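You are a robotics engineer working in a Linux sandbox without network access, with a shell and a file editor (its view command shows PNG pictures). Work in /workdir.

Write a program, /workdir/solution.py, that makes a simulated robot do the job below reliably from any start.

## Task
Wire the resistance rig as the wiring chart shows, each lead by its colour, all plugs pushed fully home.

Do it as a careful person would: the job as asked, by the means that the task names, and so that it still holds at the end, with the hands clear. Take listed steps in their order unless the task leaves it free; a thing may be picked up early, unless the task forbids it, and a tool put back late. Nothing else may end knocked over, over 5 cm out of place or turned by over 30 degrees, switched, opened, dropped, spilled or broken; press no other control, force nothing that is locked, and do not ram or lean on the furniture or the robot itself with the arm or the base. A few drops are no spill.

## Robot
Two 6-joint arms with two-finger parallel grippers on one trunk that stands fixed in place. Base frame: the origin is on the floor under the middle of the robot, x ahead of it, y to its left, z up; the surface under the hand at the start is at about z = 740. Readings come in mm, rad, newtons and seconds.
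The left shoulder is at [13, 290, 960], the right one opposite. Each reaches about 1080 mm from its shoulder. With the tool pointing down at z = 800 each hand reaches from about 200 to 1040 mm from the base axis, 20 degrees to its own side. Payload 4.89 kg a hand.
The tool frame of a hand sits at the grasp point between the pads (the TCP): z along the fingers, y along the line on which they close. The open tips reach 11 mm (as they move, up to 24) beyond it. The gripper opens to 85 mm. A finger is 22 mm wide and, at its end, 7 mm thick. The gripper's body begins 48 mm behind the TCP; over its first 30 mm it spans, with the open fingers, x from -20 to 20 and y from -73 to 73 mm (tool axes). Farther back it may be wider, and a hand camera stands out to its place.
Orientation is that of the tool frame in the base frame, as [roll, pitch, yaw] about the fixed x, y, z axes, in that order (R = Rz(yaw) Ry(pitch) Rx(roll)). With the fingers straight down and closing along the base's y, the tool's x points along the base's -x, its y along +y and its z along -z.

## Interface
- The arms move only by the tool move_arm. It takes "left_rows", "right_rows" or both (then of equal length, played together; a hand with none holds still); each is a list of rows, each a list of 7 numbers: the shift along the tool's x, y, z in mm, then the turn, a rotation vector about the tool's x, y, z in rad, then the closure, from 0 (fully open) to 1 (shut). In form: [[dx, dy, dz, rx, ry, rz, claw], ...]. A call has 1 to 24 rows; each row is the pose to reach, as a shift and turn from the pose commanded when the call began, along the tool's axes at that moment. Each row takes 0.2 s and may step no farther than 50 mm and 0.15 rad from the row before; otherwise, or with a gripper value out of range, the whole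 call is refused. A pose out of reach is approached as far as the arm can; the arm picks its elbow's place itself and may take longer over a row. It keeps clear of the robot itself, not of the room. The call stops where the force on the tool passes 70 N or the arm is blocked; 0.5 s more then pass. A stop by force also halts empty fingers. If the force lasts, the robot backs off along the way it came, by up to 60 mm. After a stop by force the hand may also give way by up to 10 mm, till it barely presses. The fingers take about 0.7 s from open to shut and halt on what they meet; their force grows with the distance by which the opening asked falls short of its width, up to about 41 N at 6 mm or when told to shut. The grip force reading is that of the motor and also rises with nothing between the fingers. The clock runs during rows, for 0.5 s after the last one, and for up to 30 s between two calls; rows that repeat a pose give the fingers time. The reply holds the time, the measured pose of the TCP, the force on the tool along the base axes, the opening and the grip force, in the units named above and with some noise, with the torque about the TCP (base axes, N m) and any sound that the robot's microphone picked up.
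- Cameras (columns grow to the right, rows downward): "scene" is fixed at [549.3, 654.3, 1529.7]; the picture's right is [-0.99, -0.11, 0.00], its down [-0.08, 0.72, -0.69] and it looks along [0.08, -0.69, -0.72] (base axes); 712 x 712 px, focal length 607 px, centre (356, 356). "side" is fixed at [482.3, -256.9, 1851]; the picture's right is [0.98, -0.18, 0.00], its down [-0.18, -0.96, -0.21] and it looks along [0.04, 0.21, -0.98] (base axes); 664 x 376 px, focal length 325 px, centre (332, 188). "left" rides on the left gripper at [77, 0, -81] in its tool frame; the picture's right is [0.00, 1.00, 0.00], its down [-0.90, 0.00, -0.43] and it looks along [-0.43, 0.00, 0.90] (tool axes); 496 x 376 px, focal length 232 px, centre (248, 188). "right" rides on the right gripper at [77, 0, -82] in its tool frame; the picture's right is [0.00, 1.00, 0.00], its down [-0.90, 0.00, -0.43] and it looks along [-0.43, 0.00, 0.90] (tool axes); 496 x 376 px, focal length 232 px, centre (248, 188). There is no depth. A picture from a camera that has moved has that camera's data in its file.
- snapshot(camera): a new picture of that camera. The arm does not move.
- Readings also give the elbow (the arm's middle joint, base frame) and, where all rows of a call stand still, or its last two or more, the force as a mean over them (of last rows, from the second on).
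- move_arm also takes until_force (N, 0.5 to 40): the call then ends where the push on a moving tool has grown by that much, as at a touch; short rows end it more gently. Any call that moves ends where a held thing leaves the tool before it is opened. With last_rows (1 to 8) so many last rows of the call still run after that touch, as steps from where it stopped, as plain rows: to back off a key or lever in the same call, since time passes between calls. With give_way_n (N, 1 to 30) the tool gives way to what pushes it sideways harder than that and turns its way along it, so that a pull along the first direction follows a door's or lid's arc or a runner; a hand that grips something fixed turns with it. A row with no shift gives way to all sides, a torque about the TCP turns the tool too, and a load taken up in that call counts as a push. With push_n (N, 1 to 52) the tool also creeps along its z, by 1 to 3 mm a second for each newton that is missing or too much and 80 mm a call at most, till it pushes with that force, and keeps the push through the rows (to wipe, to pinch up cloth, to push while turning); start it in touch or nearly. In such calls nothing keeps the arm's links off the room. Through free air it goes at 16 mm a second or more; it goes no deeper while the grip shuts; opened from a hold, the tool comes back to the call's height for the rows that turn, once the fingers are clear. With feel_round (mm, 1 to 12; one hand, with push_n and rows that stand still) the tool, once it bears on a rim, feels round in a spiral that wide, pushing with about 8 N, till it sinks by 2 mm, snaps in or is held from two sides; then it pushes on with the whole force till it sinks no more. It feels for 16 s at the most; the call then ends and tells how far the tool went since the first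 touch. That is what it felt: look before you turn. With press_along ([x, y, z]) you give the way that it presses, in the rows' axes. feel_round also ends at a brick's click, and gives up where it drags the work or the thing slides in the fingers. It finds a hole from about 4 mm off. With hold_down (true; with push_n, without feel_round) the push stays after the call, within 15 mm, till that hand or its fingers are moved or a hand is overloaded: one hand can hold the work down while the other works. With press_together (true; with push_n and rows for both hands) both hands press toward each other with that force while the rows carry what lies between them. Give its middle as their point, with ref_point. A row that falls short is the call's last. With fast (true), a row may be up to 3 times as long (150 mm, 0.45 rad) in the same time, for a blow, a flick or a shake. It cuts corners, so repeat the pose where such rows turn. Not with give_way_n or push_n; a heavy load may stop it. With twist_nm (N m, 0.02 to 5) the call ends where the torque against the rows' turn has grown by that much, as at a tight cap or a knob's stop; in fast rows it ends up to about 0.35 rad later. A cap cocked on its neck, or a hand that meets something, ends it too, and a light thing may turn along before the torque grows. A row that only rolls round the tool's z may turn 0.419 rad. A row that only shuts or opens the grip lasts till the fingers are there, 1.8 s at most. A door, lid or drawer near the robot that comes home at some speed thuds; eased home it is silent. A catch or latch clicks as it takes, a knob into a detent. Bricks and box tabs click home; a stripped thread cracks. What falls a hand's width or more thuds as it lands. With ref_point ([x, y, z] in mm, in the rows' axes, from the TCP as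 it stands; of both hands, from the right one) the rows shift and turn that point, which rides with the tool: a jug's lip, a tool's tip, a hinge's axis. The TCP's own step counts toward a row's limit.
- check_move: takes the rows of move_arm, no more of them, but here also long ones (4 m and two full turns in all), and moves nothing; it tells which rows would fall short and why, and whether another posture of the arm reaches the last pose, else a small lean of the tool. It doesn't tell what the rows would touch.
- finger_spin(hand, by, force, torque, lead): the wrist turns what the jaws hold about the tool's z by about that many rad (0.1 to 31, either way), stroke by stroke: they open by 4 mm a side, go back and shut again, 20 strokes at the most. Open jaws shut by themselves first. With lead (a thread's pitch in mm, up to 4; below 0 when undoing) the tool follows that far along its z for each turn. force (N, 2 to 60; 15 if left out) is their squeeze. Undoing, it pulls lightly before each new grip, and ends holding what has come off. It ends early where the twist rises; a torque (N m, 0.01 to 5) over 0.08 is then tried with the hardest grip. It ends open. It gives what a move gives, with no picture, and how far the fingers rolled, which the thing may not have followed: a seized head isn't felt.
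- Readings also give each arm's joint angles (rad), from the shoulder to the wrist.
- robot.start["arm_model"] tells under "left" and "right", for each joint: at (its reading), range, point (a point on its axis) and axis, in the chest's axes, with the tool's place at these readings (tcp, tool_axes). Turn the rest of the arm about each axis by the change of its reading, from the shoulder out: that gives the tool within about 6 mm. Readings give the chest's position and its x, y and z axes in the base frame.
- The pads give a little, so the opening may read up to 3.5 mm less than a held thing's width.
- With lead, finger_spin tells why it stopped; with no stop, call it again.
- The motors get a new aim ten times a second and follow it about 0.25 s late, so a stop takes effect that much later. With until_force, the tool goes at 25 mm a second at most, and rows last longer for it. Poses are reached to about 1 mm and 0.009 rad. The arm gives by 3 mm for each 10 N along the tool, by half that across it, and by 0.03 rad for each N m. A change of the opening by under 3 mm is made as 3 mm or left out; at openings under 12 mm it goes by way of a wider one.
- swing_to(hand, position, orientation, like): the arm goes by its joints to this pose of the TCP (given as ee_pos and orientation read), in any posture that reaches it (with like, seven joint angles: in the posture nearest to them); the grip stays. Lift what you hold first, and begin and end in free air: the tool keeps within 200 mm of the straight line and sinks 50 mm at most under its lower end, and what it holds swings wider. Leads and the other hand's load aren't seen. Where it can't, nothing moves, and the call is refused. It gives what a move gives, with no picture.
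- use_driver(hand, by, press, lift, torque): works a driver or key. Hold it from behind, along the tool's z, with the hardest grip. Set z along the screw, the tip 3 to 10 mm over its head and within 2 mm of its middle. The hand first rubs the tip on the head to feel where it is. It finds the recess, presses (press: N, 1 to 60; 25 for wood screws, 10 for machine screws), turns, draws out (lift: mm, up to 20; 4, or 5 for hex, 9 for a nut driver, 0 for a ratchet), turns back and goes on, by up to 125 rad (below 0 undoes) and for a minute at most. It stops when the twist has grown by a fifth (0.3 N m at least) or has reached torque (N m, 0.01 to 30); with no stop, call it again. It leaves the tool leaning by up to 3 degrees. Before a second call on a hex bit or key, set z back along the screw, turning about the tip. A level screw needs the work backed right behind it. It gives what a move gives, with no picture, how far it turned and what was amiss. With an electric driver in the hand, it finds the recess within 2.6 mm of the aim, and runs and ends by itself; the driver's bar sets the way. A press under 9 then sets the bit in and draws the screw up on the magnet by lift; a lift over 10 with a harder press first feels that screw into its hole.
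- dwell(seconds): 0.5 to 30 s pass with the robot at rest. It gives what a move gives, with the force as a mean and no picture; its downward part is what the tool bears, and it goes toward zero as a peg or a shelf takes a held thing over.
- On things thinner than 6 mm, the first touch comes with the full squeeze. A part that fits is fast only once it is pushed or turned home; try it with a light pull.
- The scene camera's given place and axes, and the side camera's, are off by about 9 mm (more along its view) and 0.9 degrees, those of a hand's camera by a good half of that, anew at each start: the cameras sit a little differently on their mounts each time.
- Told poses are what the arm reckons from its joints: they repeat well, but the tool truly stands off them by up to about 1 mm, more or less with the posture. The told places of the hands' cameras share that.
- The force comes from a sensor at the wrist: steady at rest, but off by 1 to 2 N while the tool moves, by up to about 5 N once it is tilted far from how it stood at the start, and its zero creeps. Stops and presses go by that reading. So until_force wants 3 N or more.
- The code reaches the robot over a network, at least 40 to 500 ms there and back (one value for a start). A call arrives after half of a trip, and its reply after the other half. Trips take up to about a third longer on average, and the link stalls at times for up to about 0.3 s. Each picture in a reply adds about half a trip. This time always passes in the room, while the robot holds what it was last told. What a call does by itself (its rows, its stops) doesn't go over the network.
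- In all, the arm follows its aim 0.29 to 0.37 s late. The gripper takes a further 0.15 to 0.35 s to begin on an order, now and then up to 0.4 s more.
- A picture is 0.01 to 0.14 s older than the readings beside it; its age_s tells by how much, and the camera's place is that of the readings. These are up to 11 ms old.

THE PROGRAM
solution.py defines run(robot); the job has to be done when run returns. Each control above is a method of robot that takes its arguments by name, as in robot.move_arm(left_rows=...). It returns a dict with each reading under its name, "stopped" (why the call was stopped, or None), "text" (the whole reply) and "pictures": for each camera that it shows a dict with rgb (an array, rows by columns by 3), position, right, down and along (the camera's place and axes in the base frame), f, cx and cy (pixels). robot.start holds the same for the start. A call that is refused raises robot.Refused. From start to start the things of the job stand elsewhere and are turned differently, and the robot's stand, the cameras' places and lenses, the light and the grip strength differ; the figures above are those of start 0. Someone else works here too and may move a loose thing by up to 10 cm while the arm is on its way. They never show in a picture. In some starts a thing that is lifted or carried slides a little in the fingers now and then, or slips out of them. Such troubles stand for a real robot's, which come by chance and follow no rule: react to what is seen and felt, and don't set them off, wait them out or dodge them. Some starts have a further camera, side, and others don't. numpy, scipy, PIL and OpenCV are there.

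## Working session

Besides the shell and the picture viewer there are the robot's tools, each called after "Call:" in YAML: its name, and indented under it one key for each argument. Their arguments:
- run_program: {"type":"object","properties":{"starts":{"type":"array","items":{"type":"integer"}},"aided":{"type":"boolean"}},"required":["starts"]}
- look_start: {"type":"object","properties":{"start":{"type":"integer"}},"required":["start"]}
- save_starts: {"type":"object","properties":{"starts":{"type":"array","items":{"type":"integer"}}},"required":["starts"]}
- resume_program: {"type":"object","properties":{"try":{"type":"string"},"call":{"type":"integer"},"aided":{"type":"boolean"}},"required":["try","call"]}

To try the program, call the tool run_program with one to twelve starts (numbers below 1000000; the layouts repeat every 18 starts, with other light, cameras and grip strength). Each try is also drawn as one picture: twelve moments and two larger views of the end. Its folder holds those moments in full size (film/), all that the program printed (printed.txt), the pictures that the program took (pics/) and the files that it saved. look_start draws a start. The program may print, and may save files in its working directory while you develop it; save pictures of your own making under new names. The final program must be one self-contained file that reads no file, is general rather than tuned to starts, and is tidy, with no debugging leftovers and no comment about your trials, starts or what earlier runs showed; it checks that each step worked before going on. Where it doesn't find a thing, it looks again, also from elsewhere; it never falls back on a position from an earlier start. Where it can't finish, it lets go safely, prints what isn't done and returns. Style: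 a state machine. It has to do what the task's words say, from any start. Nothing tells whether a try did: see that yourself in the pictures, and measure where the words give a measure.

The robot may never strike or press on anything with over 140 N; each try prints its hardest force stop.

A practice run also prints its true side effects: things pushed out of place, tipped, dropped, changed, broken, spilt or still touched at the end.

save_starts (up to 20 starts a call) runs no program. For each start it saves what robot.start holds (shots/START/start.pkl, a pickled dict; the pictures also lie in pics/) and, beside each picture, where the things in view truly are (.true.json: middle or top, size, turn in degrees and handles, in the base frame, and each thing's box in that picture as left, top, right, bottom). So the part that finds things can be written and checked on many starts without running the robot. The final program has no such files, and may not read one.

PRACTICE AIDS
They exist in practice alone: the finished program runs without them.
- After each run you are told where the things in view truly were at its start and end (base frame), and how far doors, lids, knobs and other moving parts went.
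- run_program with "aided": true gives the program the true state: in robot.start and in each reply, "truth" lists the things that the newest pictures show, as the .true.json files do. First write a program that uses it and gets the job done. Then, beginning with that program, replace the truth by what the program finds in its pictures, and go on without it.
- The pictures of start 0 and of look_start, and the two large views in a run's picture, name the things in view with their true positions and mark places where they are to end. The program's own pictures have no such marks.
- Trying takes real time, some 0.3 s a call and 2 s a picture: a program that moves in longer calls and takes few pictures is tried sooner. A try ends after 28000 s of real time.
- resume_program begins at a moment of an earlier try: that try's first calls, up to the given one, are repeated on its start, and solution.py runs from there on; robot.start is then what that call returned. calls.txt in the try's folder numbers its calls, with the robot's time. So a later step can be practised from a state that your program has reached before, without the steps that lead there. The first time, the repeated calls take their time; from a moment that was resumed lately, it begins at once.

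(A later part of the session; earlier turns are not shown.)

Call:
run_program:
  starts: [100,101,102,103,104,105,106,107,108,109,110,111]
  aided: false

```text
start 100: the program ran to its end; ended at 1173 s after 375 calls; force stops 0; side effects: none; picture: runs/022_start100/film.png
truly, at the start (base frame, mm): red patch lead middle [544.0, -118.0, 743.0]; red banana plug middle [660.0, -43.0, 746.0], turned -82.0 degrees; red banana plug middle [682.0, -132.0, 746.0], turned -77.0 degrees; yellow patch lead middle [413.0, 306.0, 740.0]; yellow banana plug middle [533.0, 374.0, 746.0], turned -79.0 degrees; yellow banana plug middle [550.0, 287.0, 746.0], turned -79.0 degrees; black patch lead middle [497.0, 42.0, 743.0]; black banana plug middle [669.0, 114.0, 746.0], turned -102.0 degrees; black banana plug middle [616.0, -100.0, 746.0], turned -103.0 degrees; blue patch lead middle [539.0, -306.0, 743.0]; blue banana plug middle [640.0, -211.0, 746.0], turned -66.0 degrees; blue banana plug middle [677.0, -293.0, 746.0], turned -66.0 degrees; green patch lead middle [512.0, 256.0, 743.0]; green banana plug middle [650.0, 253.0, 746.0], turned -111.0 degrees; green banana plug middle [617.0, 169.0, 746.0], turned -111.0 degrees
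truly, at the end (base frame, mm): red patch lead middle [609.0, 366.0, 756.0]; red banana plug middle [734.0, 455.0, 776.0], turned -90.0 degrees; red banana plug middle [734.0, 276.0, 776.0], turned -90.0 degrees; yellow patch lead middle [633.0, 144.0, 766.0]; yellow banana plug middle [734.0, 113.0, 776.0], turned 91.0 degrees; yellow banana plug middle [734.0, 224.0, 776.0], turned -90.0 degrees; black patch lead middle [622.0, 169.0, 777.0]; black banana plug middle [734.0, 395.0, 776.0], turned -90.0 degrees; black banana plug middle [734.0, -43.0, 776.0], turned -89.0 degrees; blue patch lead middle [617.0, -48.0, 765.0]; blue banana plug middle [734.0, -170.0, 776.0], turned -90.0 degrees; blue banana plug middle [734.0, 61.0, 776.0], turned 90.0 degrees; green patch lead middle [620.0, -123.0, 766.0]; green banana plug middle [734.0, -230.0, 776.0], turned 90.0 degrees; green banana plug middle [734.0, 9.0, 776.0], turned -90.0 degrees
approach: there is no room for the fingers at the black lead
lay_out: the arm fell short
The rig is wired as the chart shows, and all plugs are home.

start 101: the program ran to its end; ended at 1075 s after 378 calls; force stops 0; side effects: none; picture: runs/022_start101/film.png
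truly, at the start (base frame, mm): red patch lead middle [504.0, -21.0, 743.0]; red banana plug middle [634.0, 28.0, 746.0], turned -88.0 degrees; red banana plug middle [637.0, -61.0, 746.0], turned -88.0 degrees; yellow patch lead middle [510.0, 456.0, 742.0]; yellow banana plug middle [649.0, 466.0, 746.0], turned -105.0 degrees; yellow banana plug middle [625.0, 379.0, 746.0], turned -105.0 degrees; black patch lead middle [582.0, 2.0, 742.0]; black banana plug middle [724.0, 118.0, 746.0], turned -86.0 degrees; black banana plug middle [740.0, -91.0, 746.0], turned -86.0 degrees; blue patch lead middle [526.0, -258.0, 743.0]; blue banana plug middle [652.0, -201.0, 746.0], turned -85.0 degrees; blue banana plug middle [661.0, -290.0, 746.0], turned -85.0 degrees; green patch lead middle [491.0, 215.0, 742.0]; green banana plug middle [626.0, 246.0, 746.0], turned -96.0 degrees; green banana plug middle [617.0, 157.0, 746.0], turned -96.0 degrees
truly, at the end (base frame, mm): red patch lead middle [667.0, 376.0, 768.0]; red banana plug middle [784.0, 276.0, 776.0], turned -90.0 degrees; red banana plug middle [784.0, 455.0, 776.0], turned 90.0 degrees; yellow patch lead middle [655.0, 164.0, 755.0]; yellow banana plug middle [784.0, 224.0, 776.0], turned -90.0 degrees; yellow banana plug middle [784.0, 113.0, 776.0], turned -90.0 degrees; black patch lead middle [676.0, 174.0, 763.0]; black banana plug middle [784.0, 395.0, 776.0], turned -90.0 degrees; black banana plug middle [784.0, -43.0, 776.0], turned -90.0 degrees; blue patch lead middle [673.0, -56.0, 770.0]; blue banana plug middle [784.0, -170.0, 776.0], turned -90.0 degrees; blue banana plug middle [784.0, 61.0, 776.0], turned 90.0 degrees; green patch lead middle [667.0, -104.0, 757.0]; green banana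 plug middle [784.0, 9.0, 776.0], turned -90.0 degrees; green banana plug middle [784.0, -230.0, 776.0], turned -90.0 degrees
grasp: the fingers do not hold the green lead as they should
The rig is wired as the chart shows, and all plugs are home.

start 102: the program ran to its end; ended at 1061 s after 353 calls; force stops 0; side effects: none; picture: runs/022_start102/film.png
truly, at the start (base frame, mm): red patch lead middle [537.0, -293.0, 744.0]; red banana plug middle [675.0, -269.0, 746.0], turned -98.0 degrees; red banana plug middle [659.0, -358.0, 746.0], turned -98.0 degrees; yellow patch lead middle [446.0, 193.0, 742.0]; yellow banana plug middle [560.0, 273.0, 746.0], turned -74.0 degrees; yellow banana plug middle [585.0, 186.0, 746.0], turned -74.0 degrees; black patch lead middle [500.0, -137.0, 743.0]; black banana plug middle [644.0, -11.0, 746.0], turned -83.0 degrees; black banana plug middle [652.0, -213.0, 746.0], turned -79.0 degrees; blue patch lead middle [451.0, -376.0, 742.0]; blue banana plug middle [578.0, -318.0, 746.0], turned -87.0 degrees; blue banana plug middle [586.0, -409.0, 746.0], turned -86.0 degrees; green patch lead middle [417.0, -25.0, 741.0]; green banana plug middle [542.0, 42.0, 746.0], turned -83.0 degrees; green banana plug middle [552.0, -60.0, 746.0], turned -81.0 degrees
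truly, at the end (base frame, mm): red patch lead middle [609.0, 164.0, 755.0]; red banana plug middle [734.0, 255.0, 776.0], turned -90.0 degrees; red banana plug middle [734.0, 76.0, 776.0], turned -90.0 degrees; yellow patch lead middle [605.0, -37.0, 755.0]; yellow banana plug middle [734.0, 24.0, 776.0], turned -90.0 degrees; yellow banana plug middle [734.0, -87.0, 776.0], turned -90.0 degrees; black patch lead middle [624.0, -26.0, 760.0]; black banana plug middle [734.0, 195.0, 776.0], turned -90.0 degrees; black banana plug middle [734.0, -243.0, 776.0], turned -90.0 degrees; blue patch lead middle [614.0, -259.0, 756.0]; blue banana plug middle [734.0, -139.0, 776.0], turned -90.0 degrees; blue banana plug middle [734.0, -370.0, 776.0], turned -90.0 degrees; green patch lead middle [616.0, -308.0, 757.0]; green banana plug middle [734.0, -191.0, 776.0], turned -90.0 degrees; green banana plug middle [734.0, -430.0, 776.0], turned -90.0 degrees
The rig is wired as the chart shows, and all plugs are home.

start 103: the program ran to its end; ended at 1065 s after 357 calls; force stops 0; side effects: none; picture: runs/022_start103/film.png
truly, at the start (base frame, mm): red patch lead middle [591.0, -140.0, 743.0]; red banana plug middle [727.0, -164.0, 746.0], turned -119.0 degrees; red banana plug middle [684.0, -243.0, 746.0], turned -119.0 degrees; yellow patch lead middle [654.0, 375.0, 743.0]; yellow banana plug middle [776.0, 441.0, 746.0], turned -81.0 degrees; yellow banana plug middle [791.0, 352.0, 746.0], turned -81.0 degrees; black patch lead middle [598.0, 136.0, 742.0]; black banana plug middle [770.0, 199.0, 746.0], turned -105.0 degrees; black banana plug middle [717.0, -4.0, 746.0], turned -105.0 degrees; blue patch lead middle [646.0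, -355.0, 743.0]; blue banana plug middle [758.0, -272.0, 746.0], turned -72.0 degrees; blue banana plug middle [785.0, -358.0, 746.0], turned -72.0 degrees; green patch lead middle [593.0, 214.0, 743.0]; green banana plug middle [729.0, 241.0, 746.0], turned -97.0 degrees; green banana plug middle [717.0, 152.0, 746.0], turned -98.0 degrees
truly, at the end (base frame, mm): red patch lead middle [708.0, 267.0, 756.0]; red banana plug middle [834.0, 355.0, 776.0], turned -90.0 degrees; red banana plug middle [834.0, 176.0, 776.0], turned -90.0 degrees; yellow patch lead middle [705.0, 66.0, 755.0]; yellow banana plug middle [834.0, 124.0, 776.0], turned -90.0 degrees; yellow banana plug middle [834.0, 13.0, 776.0], turned -90.0 degrees; black patch lead middle [736.0, 86.0, 765.0]; black banana plug middle [834.0, -143.0, 776.0], turned -90.0 degrees; black banana plug middle [834.0, 295.0, 776.0], turned 89.0 degrees; blue patch lead middle [717.0, -148.0, 759.0]; blue banana plug middle [834.0, -270.0, 776.0], turned -90.0 degrees; blue banana plug middle [834.0, -39.0, 776.0], turned 89.0 degrees; green patch lead middle [739.0, -209.0, 758.0]; green banana plug middle [834.0, -330.0, 776.0], turned -90.0 degrees; green banana plug middle [834.0, -91.0, 776.0], turned -90.0 degrees
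The rig is wired as the chart shows, and all plugs are home.

start 104: the program ran to its end; ended at 1025 s after 338 calls; force stops 0; side effects: none; picture: runs/022_start104/film.png
truly, at the start (base frame, mm): red patch lead middle [496.0, -266.0, 743.0]; red banana plug middle [620.0, -204.0, 746.0], turned -82.0 degrees; red banana plug middle [632.0, -293.0, 746.0], turned -82.0 degrees; yellow patch lead middle [560.0, 307.0, 743.0]; yellow banana plug middle [695.0, 339.0, 746.0], turned -96.0 degrees; yellow banana plug middle [686.0, 249.0, 746.0], turned -96.0 degrees; black patch lead middle [478.0, -58.0, 743.0]; black banana plug middle [606.0, 81.0, 747.0], turned -77.0 degrees; black banana plug middle [644.0, -140.0, 746.0], turned -81.0 degrees; blue patch lead middle [484.0, -429.0, 743.0]; blue banana plug middle [600.0, -352.0, 746.0], turned -75.0 degrees; blue banana plug middle [622.0, -439.0, 746.0], turned -75.0 degrees; green patch lead middle [527.0, 109.0, 743.0]; green banana plug middle [665.0, 111.0, 746.0], turned -107.0 degrees; green banana plug middle [638.0, 25.0, 746.0], turned -108.0 degrees
truly, at the end (base frame, mm): red patch lead middle [609.0, 214.0, 755.0]; red banana plug middle [734.0, 305.0, 776.0], turned -90.0 degrees; red banana plug middle [734.0, 126.0, 776.0], turned -91.0 degrees; yellow patch lead middle [605.0, 22.0, 754.0]; yellow banana plug middle [734.0, 74.0, 776.0], turned -90.0 degrees; yellow banana plug middle [734.0, -37.0, 776.0], turned -90.0 degrees; black patch lead middle [625.0, 29.0, 760.0]; black banana plug middle [734.0, 245.0, 776.0], turned -90.0 degrees; black banana plug middle [734.0, -193.0, 776.0], turned -90.0 degrees; blue patch lead middle [614.0,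 -203.0, 755.0]; blue banana plug middle [734.0, -89.0, 776.0], turned -90.0 degrees; blue banana plug middle [734.0, -320.0, 776.0], turned -90.0 degrees; green patch lead middle [620.0, -268.0, 764.0]; green banana plug middle [734.0, -380.0, 776.0], turned 91.0 degrees; green banana plug middle [734.0, -141.0, 776.0], turned -90.0 degrees
The rig is wired as the chart shows, and all plugs are home.

start 105: the program ran to its end; ended at 1038 s after 358 calls; force stops 0; side effects: none; picture: runs/022_start105/film.png
truly, at the start (base frame, mm): red patch lead middle [649.0, -190.0, 745.0]; red banana plug middle [766.0, -117.0, 746.0], turned -75.0 degrees; red banana plug middle [789.0, -206.0, 747.0], turned -79.0 degrees; yellow patch lead middle [596.0, 219.0, 743.0]; yellow banana plug middle [729.0, 257.0, 746.0], turned -94.0 degrees; yellow banana plug middle [726.0, 184.0, 746.0], turned -86.0 degrees; black patch lead middle [660.0, -140.0, 742.0]; black banana plug middle [721.0, 33.0, 746.0], turned -55.0 degrees; black banana plug middle [843.0, -138.0, 746.0], turned -54.0 degrees; blue patch lead middle [643.0, -354.0, 743.0]; blue banana plug middle [782.0, -362.0, 746.0], turned -112.0 degrees; blue banana plug middle [748.0, -446.0, 746.0], turned -112.0 degrees; green patch lead middle [691.0, 205.0, 743.0]; green banana plug middle [827.0, 232.0, 746.0], turned -96.0 degrees; green banana plug middle [816.0, 143.0, 746.0], turned -97.0 degrees
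truly, at the end (base frame, mm): red patch lead middle [780.0, 194.0, 772.0]; red banana plug middle [884.0, 126.0, 776.0], turned -90.0 degrees; red banana plug middle [884.0, 305.0, 776.0], turned 89.0 degrees; yellow patch lead middle [771.0, 22.0, 754.0]; yellow banana plug middle [884.0, -37.0, 776.0], turned -90.0 degrees; yellow banana plug middle [884.0, 74.0, 776.0], turned -90.0 degrees; black patch lead middle [777.0, 36.0, 757.0]; black banana plug middle [884.0, 245.0, 776.0], turned -90.0 degrees; black banana plug middle [884.0, -193.0, 776.0], turned -90.0 degrees; blue patch lead middle [764.0, -202.0, 755.0]; blue banana plug middle [884.0, -89.0, 776.0], turned -90.0 degrees; blue banana plug middle [884.0, -320.0, 776.0], turned -90.0 degrees; green patch lead middle [765.0, -261.0, 756.0]; green banana plug middle [884.0, -141.0, 776.0], turned -90.0 degrees; green banana plug middle [884.0, -380.0, 776.0], turned -90.0 degrees
The rig is wired as the chart shows, and all plugs are home.

start 106: the program ran to its end; ended at 1111 s after 380 calls; force stops 0; side effects: none; picture: runs/022_start106/film.png
truly, at the start (base frame, mm): red patch lead middle [563.0, -107.0, 742.0]; red banana plug middle [697.0, -49.0, 746.0], turned -76.0 degrees; red banana plug middle [689.0, -127.0, 746.0], turned -80.0 degrees; yellow patch lead middle [561.0, 399.0, 742.0]; yellow banana plug middle [700.0, 403.0, 746.0], turned -107.0 degrees; yellow banana plug middle [673.0, 317.0, 746.0], turned -107.0 degrees; black patch lead middle [591.0, 178.0, 745.0]; black banana plug middle [775.0, 210.0, 746.0], turned -117.0 degrees; black banana plug middle [680.0, 23.0, 746.0], turned -117.0 degrees; blue patch lead middle [610.0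, -218.0, 743.0]; blue banana plug middle [745.0, -184.0, 746.0], turned -89.0 degrees; blue banana plug middle [736.0, -273.0, 746.0], turned -95.0 degrees; green patch lead middle [536.0, 224.0, 742.0]; green banana plug middle [670.0, 263.0, 746.0], turned -92.0 degrees; green banana plug middle [666.0, 173.0, 746.0], turned -92.0 degrees
truly, at the end (base frame, mm): red patch lead middle [716.0, 376.0, 766.0]; red banana plug middle [834.0, 276.0, 776.0], turned -90.0 degrees; red banana plug middle [834.0, 455.0, 776.0], turned 90.0 degrees; yellow patch lead middle [708.0, 174.0, 772.0]; yellow banana plug middle [834.0, 113.0, 776.0], turned -90.0 degrees; yellow banana plug middle [834.0, 224.0, 776.0], turned 90.0 degrees; black patch lead middle [732.0, 170.0, 758.0]; black banana plug middle [834.0, 395.0, 776.0], turned -90.0 degrees; black banana plug middle [834.0, -43.0, 776.0], turned -90.0 degrees; blue patch lead middle [715.0, -54.0, 754.0]; blue banana plug middle [834.0, 61.0, 776.0], turned -90.0 degrees; blue banana plug middle [834.0, -170.0, 776.0], turned -90.0 degrees; green patch lead middle [715.0, -110.0, 757.0]; green banana plug middle [834.0, 9.0, 776.0], turned -90.0 degrees; green banana plug middle [834.0, -230.0, 776.0], turned -90.0 degrees
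approach: there is no room for the fingers at the green lead
The rig is wired as the chart shows, and all plugs are home.

start 107: the program ran to its end; ended at 1080 s after 346 calls; force stops 0; side effects: none; picture: runs/022_start107/film.png
truly, at the start (base frame, mm): red patch lead middle [503.0, -193.0, 743.0]; red banana plug middle [641.0, -203.0, 746.0], turned -113.0 degrees; red banana plug middle [606.0, -286.0, 746.0], turned -113.0 degrees; yellow patch lead middle [452.0, 323.0, 743.0]; yellow banana plug middle [591.0, 327.0, 746.0], turned -107.0 degrees; yellow banana plug middle [564.0, 241.0, 746.0], turned -107.0 degrees; black patch lead middle [467.0, -1.0, 743.0]; black banana plug middle [582.0, 141.0, 746.0], turned -75.0 degrees; black banana plug middle [643.0, -59.0, 746.0], turned -74.0 degrees; blue patch lead middle [501.0, -450.0, 743.0]; blue banana plug middle [607.0, -360.0, 746.0], turned -68.0 degrees; blue banana plug middle [640.0, -444.0, 746.0], turned -68.0 degrees; green patch lead middle [481.0, 48.0, 744.0]; green banana plug middle [606.0, 78.0, 746.0], turned -97.0 degrees; green banana plug middle [616.0, -16.0, 746.0], turned -101.0 degrees
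truly, at the end (base frame, mm): red patch lead middle [585.0, 192.0, 780.0]; red banana plug middle [684.0, 126.0, 776.0], turned -90.0 degrees; red banana plug middle [684.0, 305.0, 776.0], turned 88.0 degrees; yellow patch lead middle [556.0, 11.0, 754.0]; yellow banana plug middle [684.0, 74.0, 776.0], turned -90.0 degrees; yellow banana plug middle [684.0, -37.0, 776.0], turned -90.0 degrees; black patch lead middle [575.0, 33.0, 757.0]; black banana plug middle [684.0, 245.0, 776.0], turned -90.0 degrees; black banana plug middle [684.0, -193.0, 776.0], turned -90.0 degrees; blue patch lead middle [564.0, -203.0, 755.0]; blue banana plug middle [684.0, -89.0, 776.0], turned -90.0 degrees; blue banana plug middle [684.0, -320.0, 776.0], turned -90.0 degrees; green patch lead middle [569.0, -267.0, 765.0]; green banana plug middle [684.0, -380.0, 776.0], turned 90.0 degrees; green banana plug middle [684.0, -141.0, 776.0], turned -90.0 degrees
grasp: the fingers came down on something
The rig is wired as the chart shows, and all plugs are home.

start 108: the program ran to its end; ended at 1064 s after 387 calls; force stops 0; side effects: none; picture: runs/022_start108/film.png
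truly, at the start (base frame, mm): red patch lead middle [517.0, -274.0, 743.0]; red banana plug middle [653.0, -248.0, 746.0], turned -98.0 degrees; red banana plug middle [640.0, -338.0, 746.0], turned -98.0 degrees; yellow patch lead middle [537.0, 253.0, 743.0]; yellow banana plug middle [662.0, 314.0, 746.0], turned -83.0 degrees; yellow banana plug middle [673.0, 224.0, 746.0], turned -83.0 degrees; black patch lead middle [493.0, -55.0, 743.0]; black banana plug middle [677.0, -39.0, 746.0], turned -120.0 degrees; black banana plug middle [570.0, -221.0, 746.0], turned -120.0 degrees; blue patch lead middle [537.0, -398.0, 743.0]; blue banana plug middle [674.0, -374.0, 746.0], turned -99.0 degrees; blue banana plug middle [660.0, -463.0, 746.0], turned -99.0 degrees; green patch lead middle [460.0, 10.0, 742.0]; green banana plug middle [588.0, 59.0, 746.0], turned -96.0 degrees; green banana plug middle [594.0, -31.0, 746.0], turned -86.0 degrees
truly, at the end (base frame, mm): red patch lead middle [631.0, 164.0, 755.0]; red banana plug middle [734.0, 76.0, 776.0], turned -90.0 degrees; red banana plug middle [734.0, 255.0, 776.0], turned -90.0 degrees; yellow patch lead middle [605.0, -28.0, 756.0]; yellow banana plug middle [734.0, 24.0, 776.0], turned -90.0 degrees; yellow banana plug middle [734.0, -87.0, 776.0], turned -90.0 degrees; black patch lead middle [632.0, -33.0, 765.0]; black banana plug middle [734.0, -243.0, 776.0], turned 90.0 degrees; black banana plug middle [734.0, 195.0, 776.0], turned -90.0 degrees; blue patch lead middle [624.0, -266.0, 763.0]; blue banana plug middle [734.0, -370.0, 776.0], turned 90.0 degrees; blue banana plug middle [734.0, -139.0, 776.0], turned -90.0 degrees; green patch lead middle [615.0, -307.0, 758.0]; green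 banana plug middle [734.0, -191.0, 776.0], turned -90.0 degrees; green banana plug middle [734.0, -430.0, 776.0], turned -90.0 degrees
lay_out: stopped in row 3 (right hand): the held thing left the tool; the commanded pose is now the measured one
approach: there is no room for the fingers at the black lead
The rig is wired as the chart shows, and all plugs are home.

start 109: the program ran to its end; ended at 1170 s after 387 calls; force stops 0; side effects: none; picture: runs/022_start109/film.png
truly, at the start (base frame, mm): red patch lead middle [569.0, -104.0, 744.0]; red banana plug middle [711.0, -110.0, 746.0], turned -109.0 degrees; red banana plug middle [673.0, -190.0, 746.0], turned -114.0 degrees; yellow patch lead middle [584.0, 211.0, 743.0]; yellow banana plug middle [719.0, 247.0, 746.0], turned -95.0 degrees; yellow banana plug middle [710.0, 147.0, 747.0], turned -99.0 degrees; black patch lead middle [601.0, -157.0, 742.0]; black banana plug middle [732.0, -31.0, 746.0], turned -86.0 degrees; black banana plug middle [768.0, -238.0, 746.0], turned -81.0 degrees; blue patch lead middle [599.0, -445.0, 743.0]; blue banana plug middle [711.0, -363.0, 746.0], turned -73.0 degrees; blue banana plug middle [738.0, -449.0, 746.0], turned -73.0 degrees; green patch lead middle [638.0, 111.0, 743.0]; green banana plug middle [743.0, 202.0, 746.0], turned -73.0 degrees; green banana plug middle [777.0, 116.0, 746.0], turned -69.0 degrees
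truly, at the end (base frame, mm): red patch lead middle [740.0, 220.0, 766.0]; red banana plug middle [834.0, 126.0, 776.0], turned -90.0 degrees; red banana plug middle [834.0, 305.0, 776.0], turned 89.0 degrees; yellow patch lead middle [722.0, 48.0, 768.0]; yellow banana plug middle [834.0, -37.0, 776.0], turned -90.0 degrees; yellow banana plug middle [834.0, 74.0, 776.0], turned 90.0 degrees; black patch lead middle [725.0, 32.0, 778.0]; black banana plug middle [834.0, 245.0, 776.0], turned -90.0 degrees; black banana plug middle [834.0, -193.0, 776.0], turned -90.0 degrees; blue patch lead middle [721.0, -202.0, 768.0]; blue banana plug middle [834.0, -320.0, 776.0], turned -90.0 degrees; blue banana plug middle [834.0, -89.0, 776.0], turned 89.0 degrees; green patch lead middle [716.0, -253.0, 761.0]; green banana plug middle [834.0, -141.0, 776.0], turned -90.0 degrees; green banana plug middle [834.0, -380.0, 776.0], turned -90.0 degrees
grasp: the fingers came down on something
approach: there is no room for the fingers at the green lead
The rig is wired as the chart shows, and all plugs are home.

start 110: the program ran to its end; ended at 940 s after 336 calls; force stops 0; side effects: none; picture: runs/022_start110/film.png
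truly, at the start (base frame, mm): red patch lead middle [587.0, -122.0, 743.0]; red banana plug middle [717.0, -73.0, 746.0], turned -88.0 degrees; red banana plug middle [719.0, -163.0, 746.0], turned -88.0 degrees; yellow patch lead middle [597.0, 528.0, 743.0]; yellow banana plug middle [734.0, 506.0, 746.0], turned -118.0 degrees; yellow banana plug middle [691.0, 426.0, 746.0], turned -118.0 degrees; black patch lead middle [563.0, 162.0, 742.0]; black banana plug middle [745.0, 187.0, 746.0], turned -117.0 degrees; black banana plug middle [649.0, 0.0, 746.0], turned -117.0 degrees; blue patch lead middle [540.0, -248.0, 743.0]; blue banana plug middle [677.0, -224.0, 746.0], turned -99.0 degrees; blue banana plug middle [663.0, -313.0, 746.0], turned -99.0 degrees; green patch lead middle [490.0, 261.0, 742.0]; green banana plug middle [629.0, 256.0, 746.0], turned -110.0 degrees; green banana plug middle [598.0, 173.0, 747.0], turned -111.0 degrees
truly, at the end (base frame, mm): red patch lead middle [683.0, 351.0, 768.0]; red banana plug middle [784.0, 276.0, 776.0], turned -90.0 degrees; red banana plug middle [784.0, 455.0, 776.0], turned 87.0 degrees; yellow patch lead middle [655.0, 168.0, 753.0]; yellow banana plug middle [784.0, 224.0, 776.0], turned -90.0 degrees; yellow banana plug middle [784.0, 113.0, 776.0], turned -90.0 degrees; black patch lead middle [677.0, 186.0, 758.0]; black banana plug middle [784.0, 395.0, 776.0], turned -90.0 degrees; black banana plug middle [784.0, -43.0, 776.0], turned -90.0 degrees; blue patch lead middle [664.0, -52.0, 755.0]; blue banana plug middle [784.0, 61.0, 776.0], turned -90.0 degrees; blue banana plug middle [784.0, -170.0, 776.0], turned -90.0 degrees; green patch lead middle [668.0, -117.0, 762.0]; green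 banana plug middle [784.0, -230.0, 776.0], turned 91.0 degrees; green banana plug middle [784.0, 9.0, 776.0], turned -90.0 degrees
The rig is wired as the chart shows, and all plugs are home.

start 111: the program ran to its end; ended at 1032 s after 335 calls; force stops 0; side effects: none; picture: runs/022_start111/film.png
truly, at the start (base frame, mm): red patch lead middle [486.0, -194.0, 743.0]; red banana plug middle [616.0, -146.0, 746.0], turned -89.0 degrees; red banana plug middle [618.0, -236.0, 746.0], turned -89.0 degrees; yellow patch lead middle [444.0, 272.0, 743.0]; yellow banana plug middle [582.0, 287.0, 746.0], turned -103.0 degrees; yellow banana plug middle [562.0, 199.0, 746.0], turned -103.0 degrees; black patch lead middle [458.0, -219.0, 742.0]; black banana plug middle [606.0, -110.0, 746.0], turned -89.0 degrees; black banana plug middle [611.0, -320.0, 746.0], turned -89.0 degrees; blue patch lead middle [487.0, -497.0, 743.0]; blue banana plug middle [614.0, -442.0, 746.0], turned -85.0 degrees; blue banana plug middle [621.0, -531.0, 746.0], turned -85.0 degrees; green patch lead middle [461.0, 137.0, 743.0]; green banana plug middle [600.0, 136.0, 746.0], turned -109.0 degrees; green banana plug middle [570.0, 51.0, 746.0], turned -109.0 degrees
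truly, at the end (base frame, mm): red patch lead middle [568.0, 176.0, 768.0]; red banana plug middle [684.0, 76.0, 776.0], turned -90.0 degrees; red banana plug middle [684.0, 255.0, 776.0], turned 90.0 degrees; yellow patch lead middle [555.0, -34.0, 755.0]; yellow banana plug middle [684.0, 24.0, 776.0], turned -90.0 degrees; yellow banana plug middle [684.0, -87.0, 776.0], turned -90.0 degrees; black patch lead middle [574.0, -27.0, 762.0]; black banana plug middle [684.0, 195.0, 776.0], turned -90.0 degrees; black banana plug middle [684.0, -243.0, 776.0], turned -90.0 degrees; blue patch lead middle [568.0, -262.0, 762.0]; blue banana plug middle [684.0, -370.0, 776.0], turned 90.0 degrees; blue banana plug middle [684.0, -139.0, 776.0], turned -90.0 degrees; green patch lead middle [570.0, -317.0, 765.0]; green banana plug middle [684.0, -430.0, 776.0], turned 91.0 degrees; green banana plug middle [684.0, -191.0, 776.0], turned -90.0 degrees
The rig is wired as the chart shows, and all plugs are home.
```

```bash
cd /workdir && cat my/score.py | head -60; python3 my/score.py 022; ls runs/022_start108; grep -n -i -E "left the tool|thud|fell" runs/022_start1*/calls.txt | cut -c1-220 | head -20
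```

```text
import sys,glob,re
for d in sorted(glob.glob(f'/workdir/runs/{sys.argv[1]}_start*'),key=lambda d:int(d.split('start')[1])):
    try:L=open(d+'/log.txt').read().split('\n')
    except: print(d,'no log');continue
    t=[l.split()[1] for l in L if l.startswith('   .')][-1]
    T=[l[8:75] for l in L if l.startswith('TROUBLE')]
    print(d[14:],'t',t,'rounds',sum(l.startswith('  loose') for l in L),'aside',sum(l.startswith('== set_down') for l in L),'entries',sum('entry depth' in l for l in L),'pushes',sum('pushed' in l for l in L),'nosnap',sum('pushed' in l and 'False' in l for l in L),*['\n     '+x for x in T])
/workdir/runs/022_start100 no log
/workdir/runs/022_start101 no log
/workdir/runs/022_start102 no log
/workdir/runs/022_start103 no log
/workdir/runs/022_start104 no log
/workdir/runs/022_start105 no log
/workdir/runs/022_start106 no log
/workdir/runs/022_start107 no log
/workdir/runs/022_start108 no log
/workdir/runs/022_start109 no log
/workdir/runs/022_start110 no log
/workdir/runs/022_start111 no log
calls.txt
film
film.png
pics
printed.txt
solution.py
```

View /workdir/runs/022_start108/film.png

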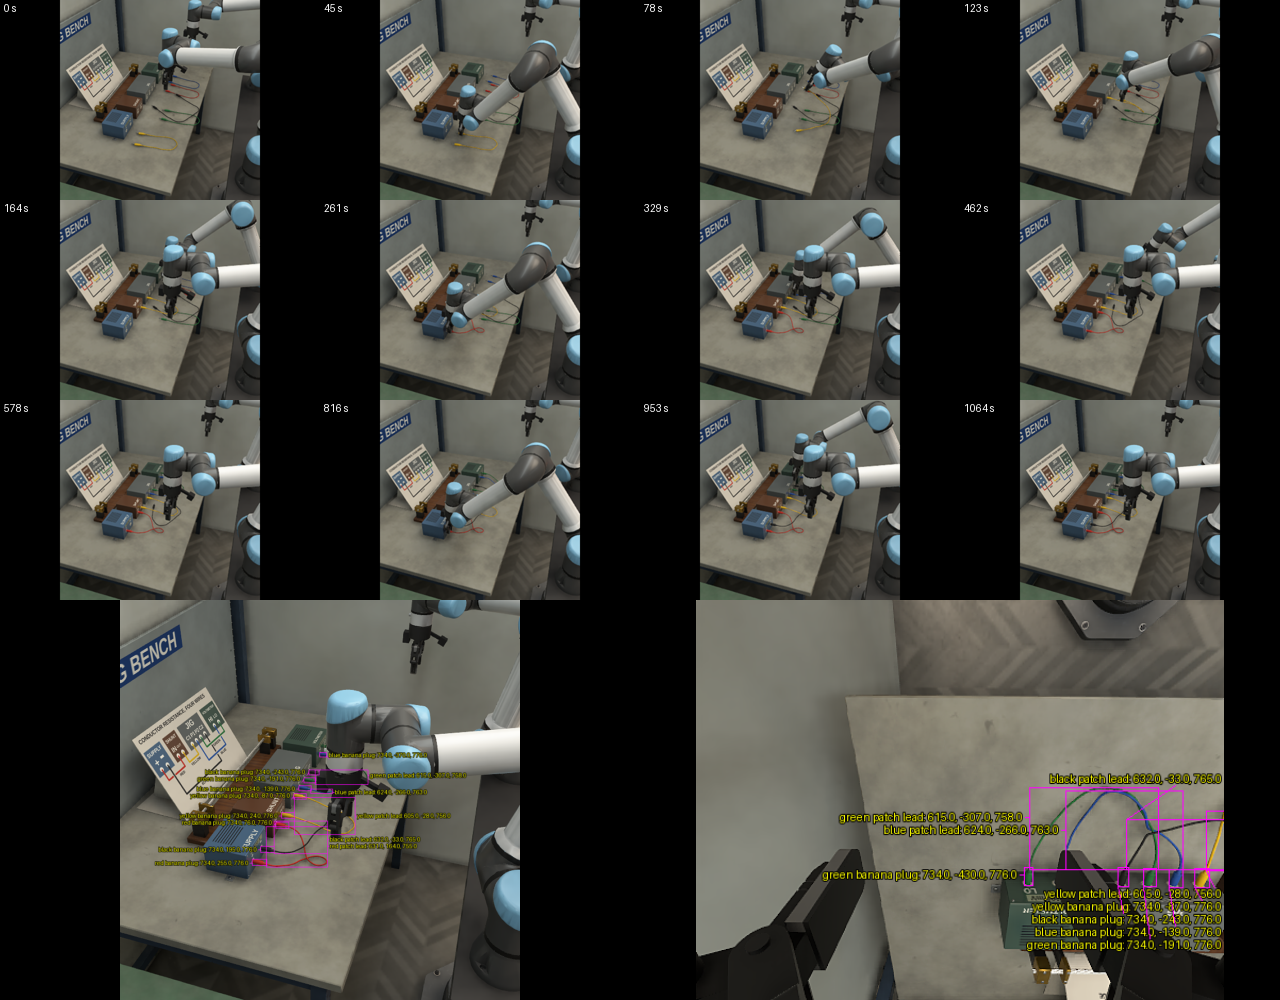

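View /workdir/runs/022_start100/film.png

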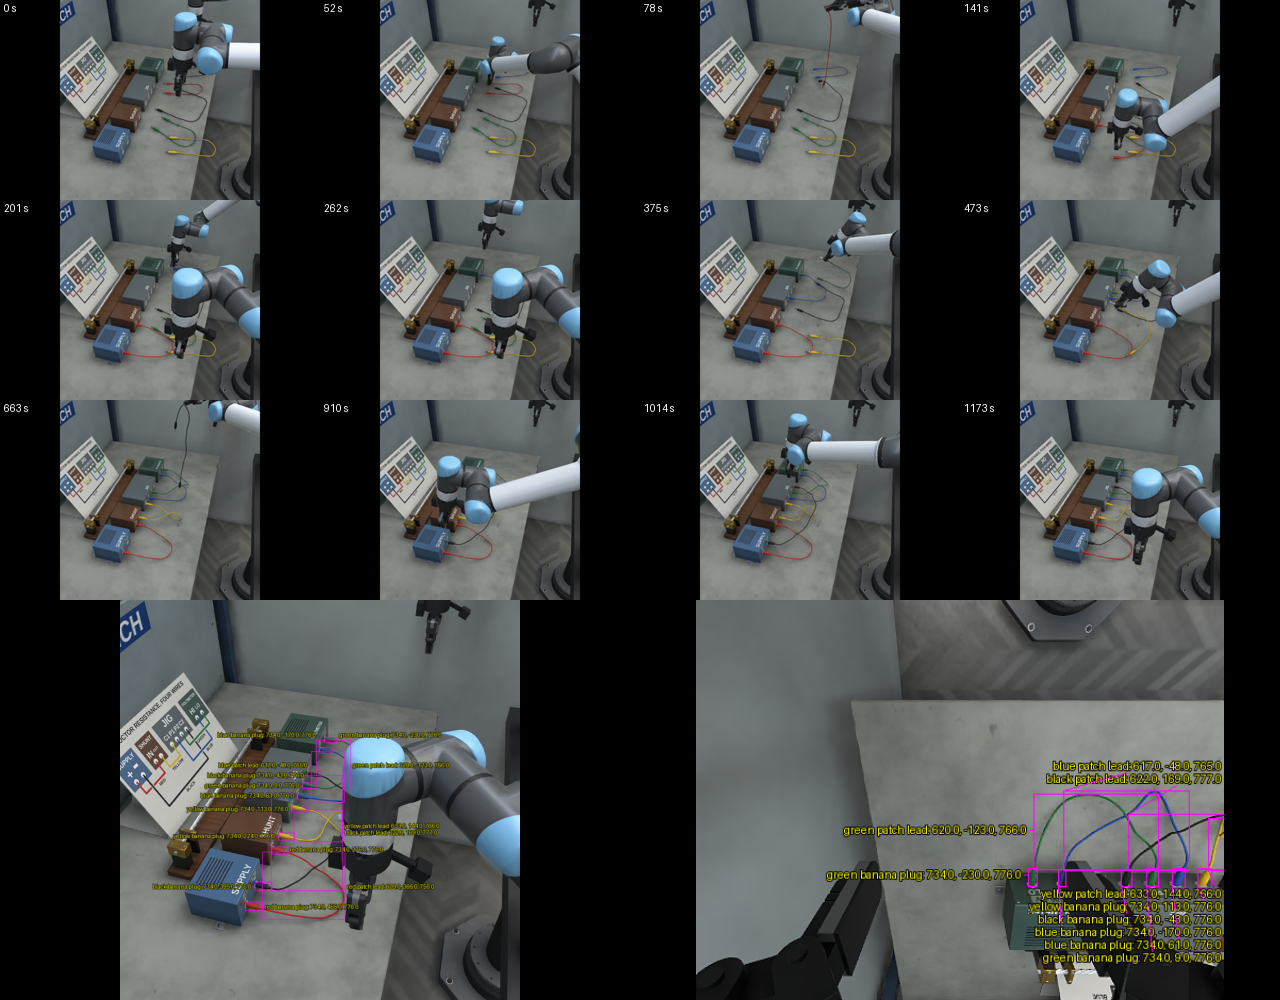

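```bash
cd /workdir && python3 - <<'E'
# true end y of (red, yellow, black, blue, green) plugs, copied from the run's reply
ends={100:(455,276,113,224,395,-43,-170,61,-230,9),101:(276,455,224,113,395,-43,-170,61,9,-230),
102:(255,76,24,-87,195,-243,-139,-370,-191,-430),103:(355,176,124,13,-143,295,-270,-39,-330,-91),
104:(305,126,74,-37,245,-193,-89,-320,-380,-141),105:(126,305,-37,74,245,-193,-89,-320,-141,-380),
106:(276,455,113,224,395,-43,61,-170,9,-230),107:(126,305,74,-37,245,-193,-89,-320,-380,-141),
108:(76,255,24,-87,-243,195,-370,-139,-191,-430),109:(126,305,-37,74,245,-193,-320,-89,-141,-380),
110:(276,455,224,113,395,-43,61,-170,-230,9),111:(76,255,24,-87,195,-243,-370,-139,-430,-191)}
cols='red red yellow yellow black black blue blue green green'.split()
chart='red black red yellow yellow blue green black blue green'.split()
offs=[342,282,163,111,0,-52,-104,-156,-283,-343]
for s,ys in ends.items():
    o=sorted(zip(ys,cols),reverse=True); c=o[4][0]
    print(s,[k for _,k in o]==chart,[y-c for y,_ in o]==offs)
E
cmp solution.py runs/022_start108/solution.py && echo same file
head -5 runs/022_start108/calls.txt | cut -c1-250
for s in 100 101 107 108 109; do echo "-- $s"; cat runs/022_start$s/printed.txt; done
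grep -n -i -E "stop|left the|heard" runs/022_start108/calls.txt | cut -c1-200 | head -30
ls runs/022_start108/film
```

```text
100 True True
101 True True
102 True True
103 True True
104 True True
105 True True
106 True True
107 True True
108 True True
109 True True
110 True True
111 True True
same file
1 1.9 s move_arm
2 2.0 s snapshot
3 2.1 s snapshot
4 5.6 s move_arm
5 5.7 s snapshot
-- 100
approach: there is no room for the fingers at the black lead
lay_out: the arm fell short
The rig is wired as the chart shows, and all plugs are home.
-- 101
grasp: the fingers do not hold the green lead as they should
The rig is wired as the chart shows, and all plugs are home.
-- 107
grasp: the fingers came down on something
The rig is wired as the chart shows, and all plugs are home.
-- 108
lay_out: stopped in row 3 (right hand): the held thing left the tool; the commanded pose is now the measured one
approach: there is no room for the fingers at the black lead
The rig is wired as the chart shows, and all plugs are home.
-- 109
grasp: the fingers came down on something
approach: there is no room for the fingers at the green lead
The rig is wired as the chart shows, and all plugs are home.
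00_0s.png
01_45s.png
02_78s.png
03_123s.png
04_164s.png
05_261s.png
06_329s.png
07_462s.png
08_578s.png
09_816s.png
10_953s.png
11_1064s.png
```

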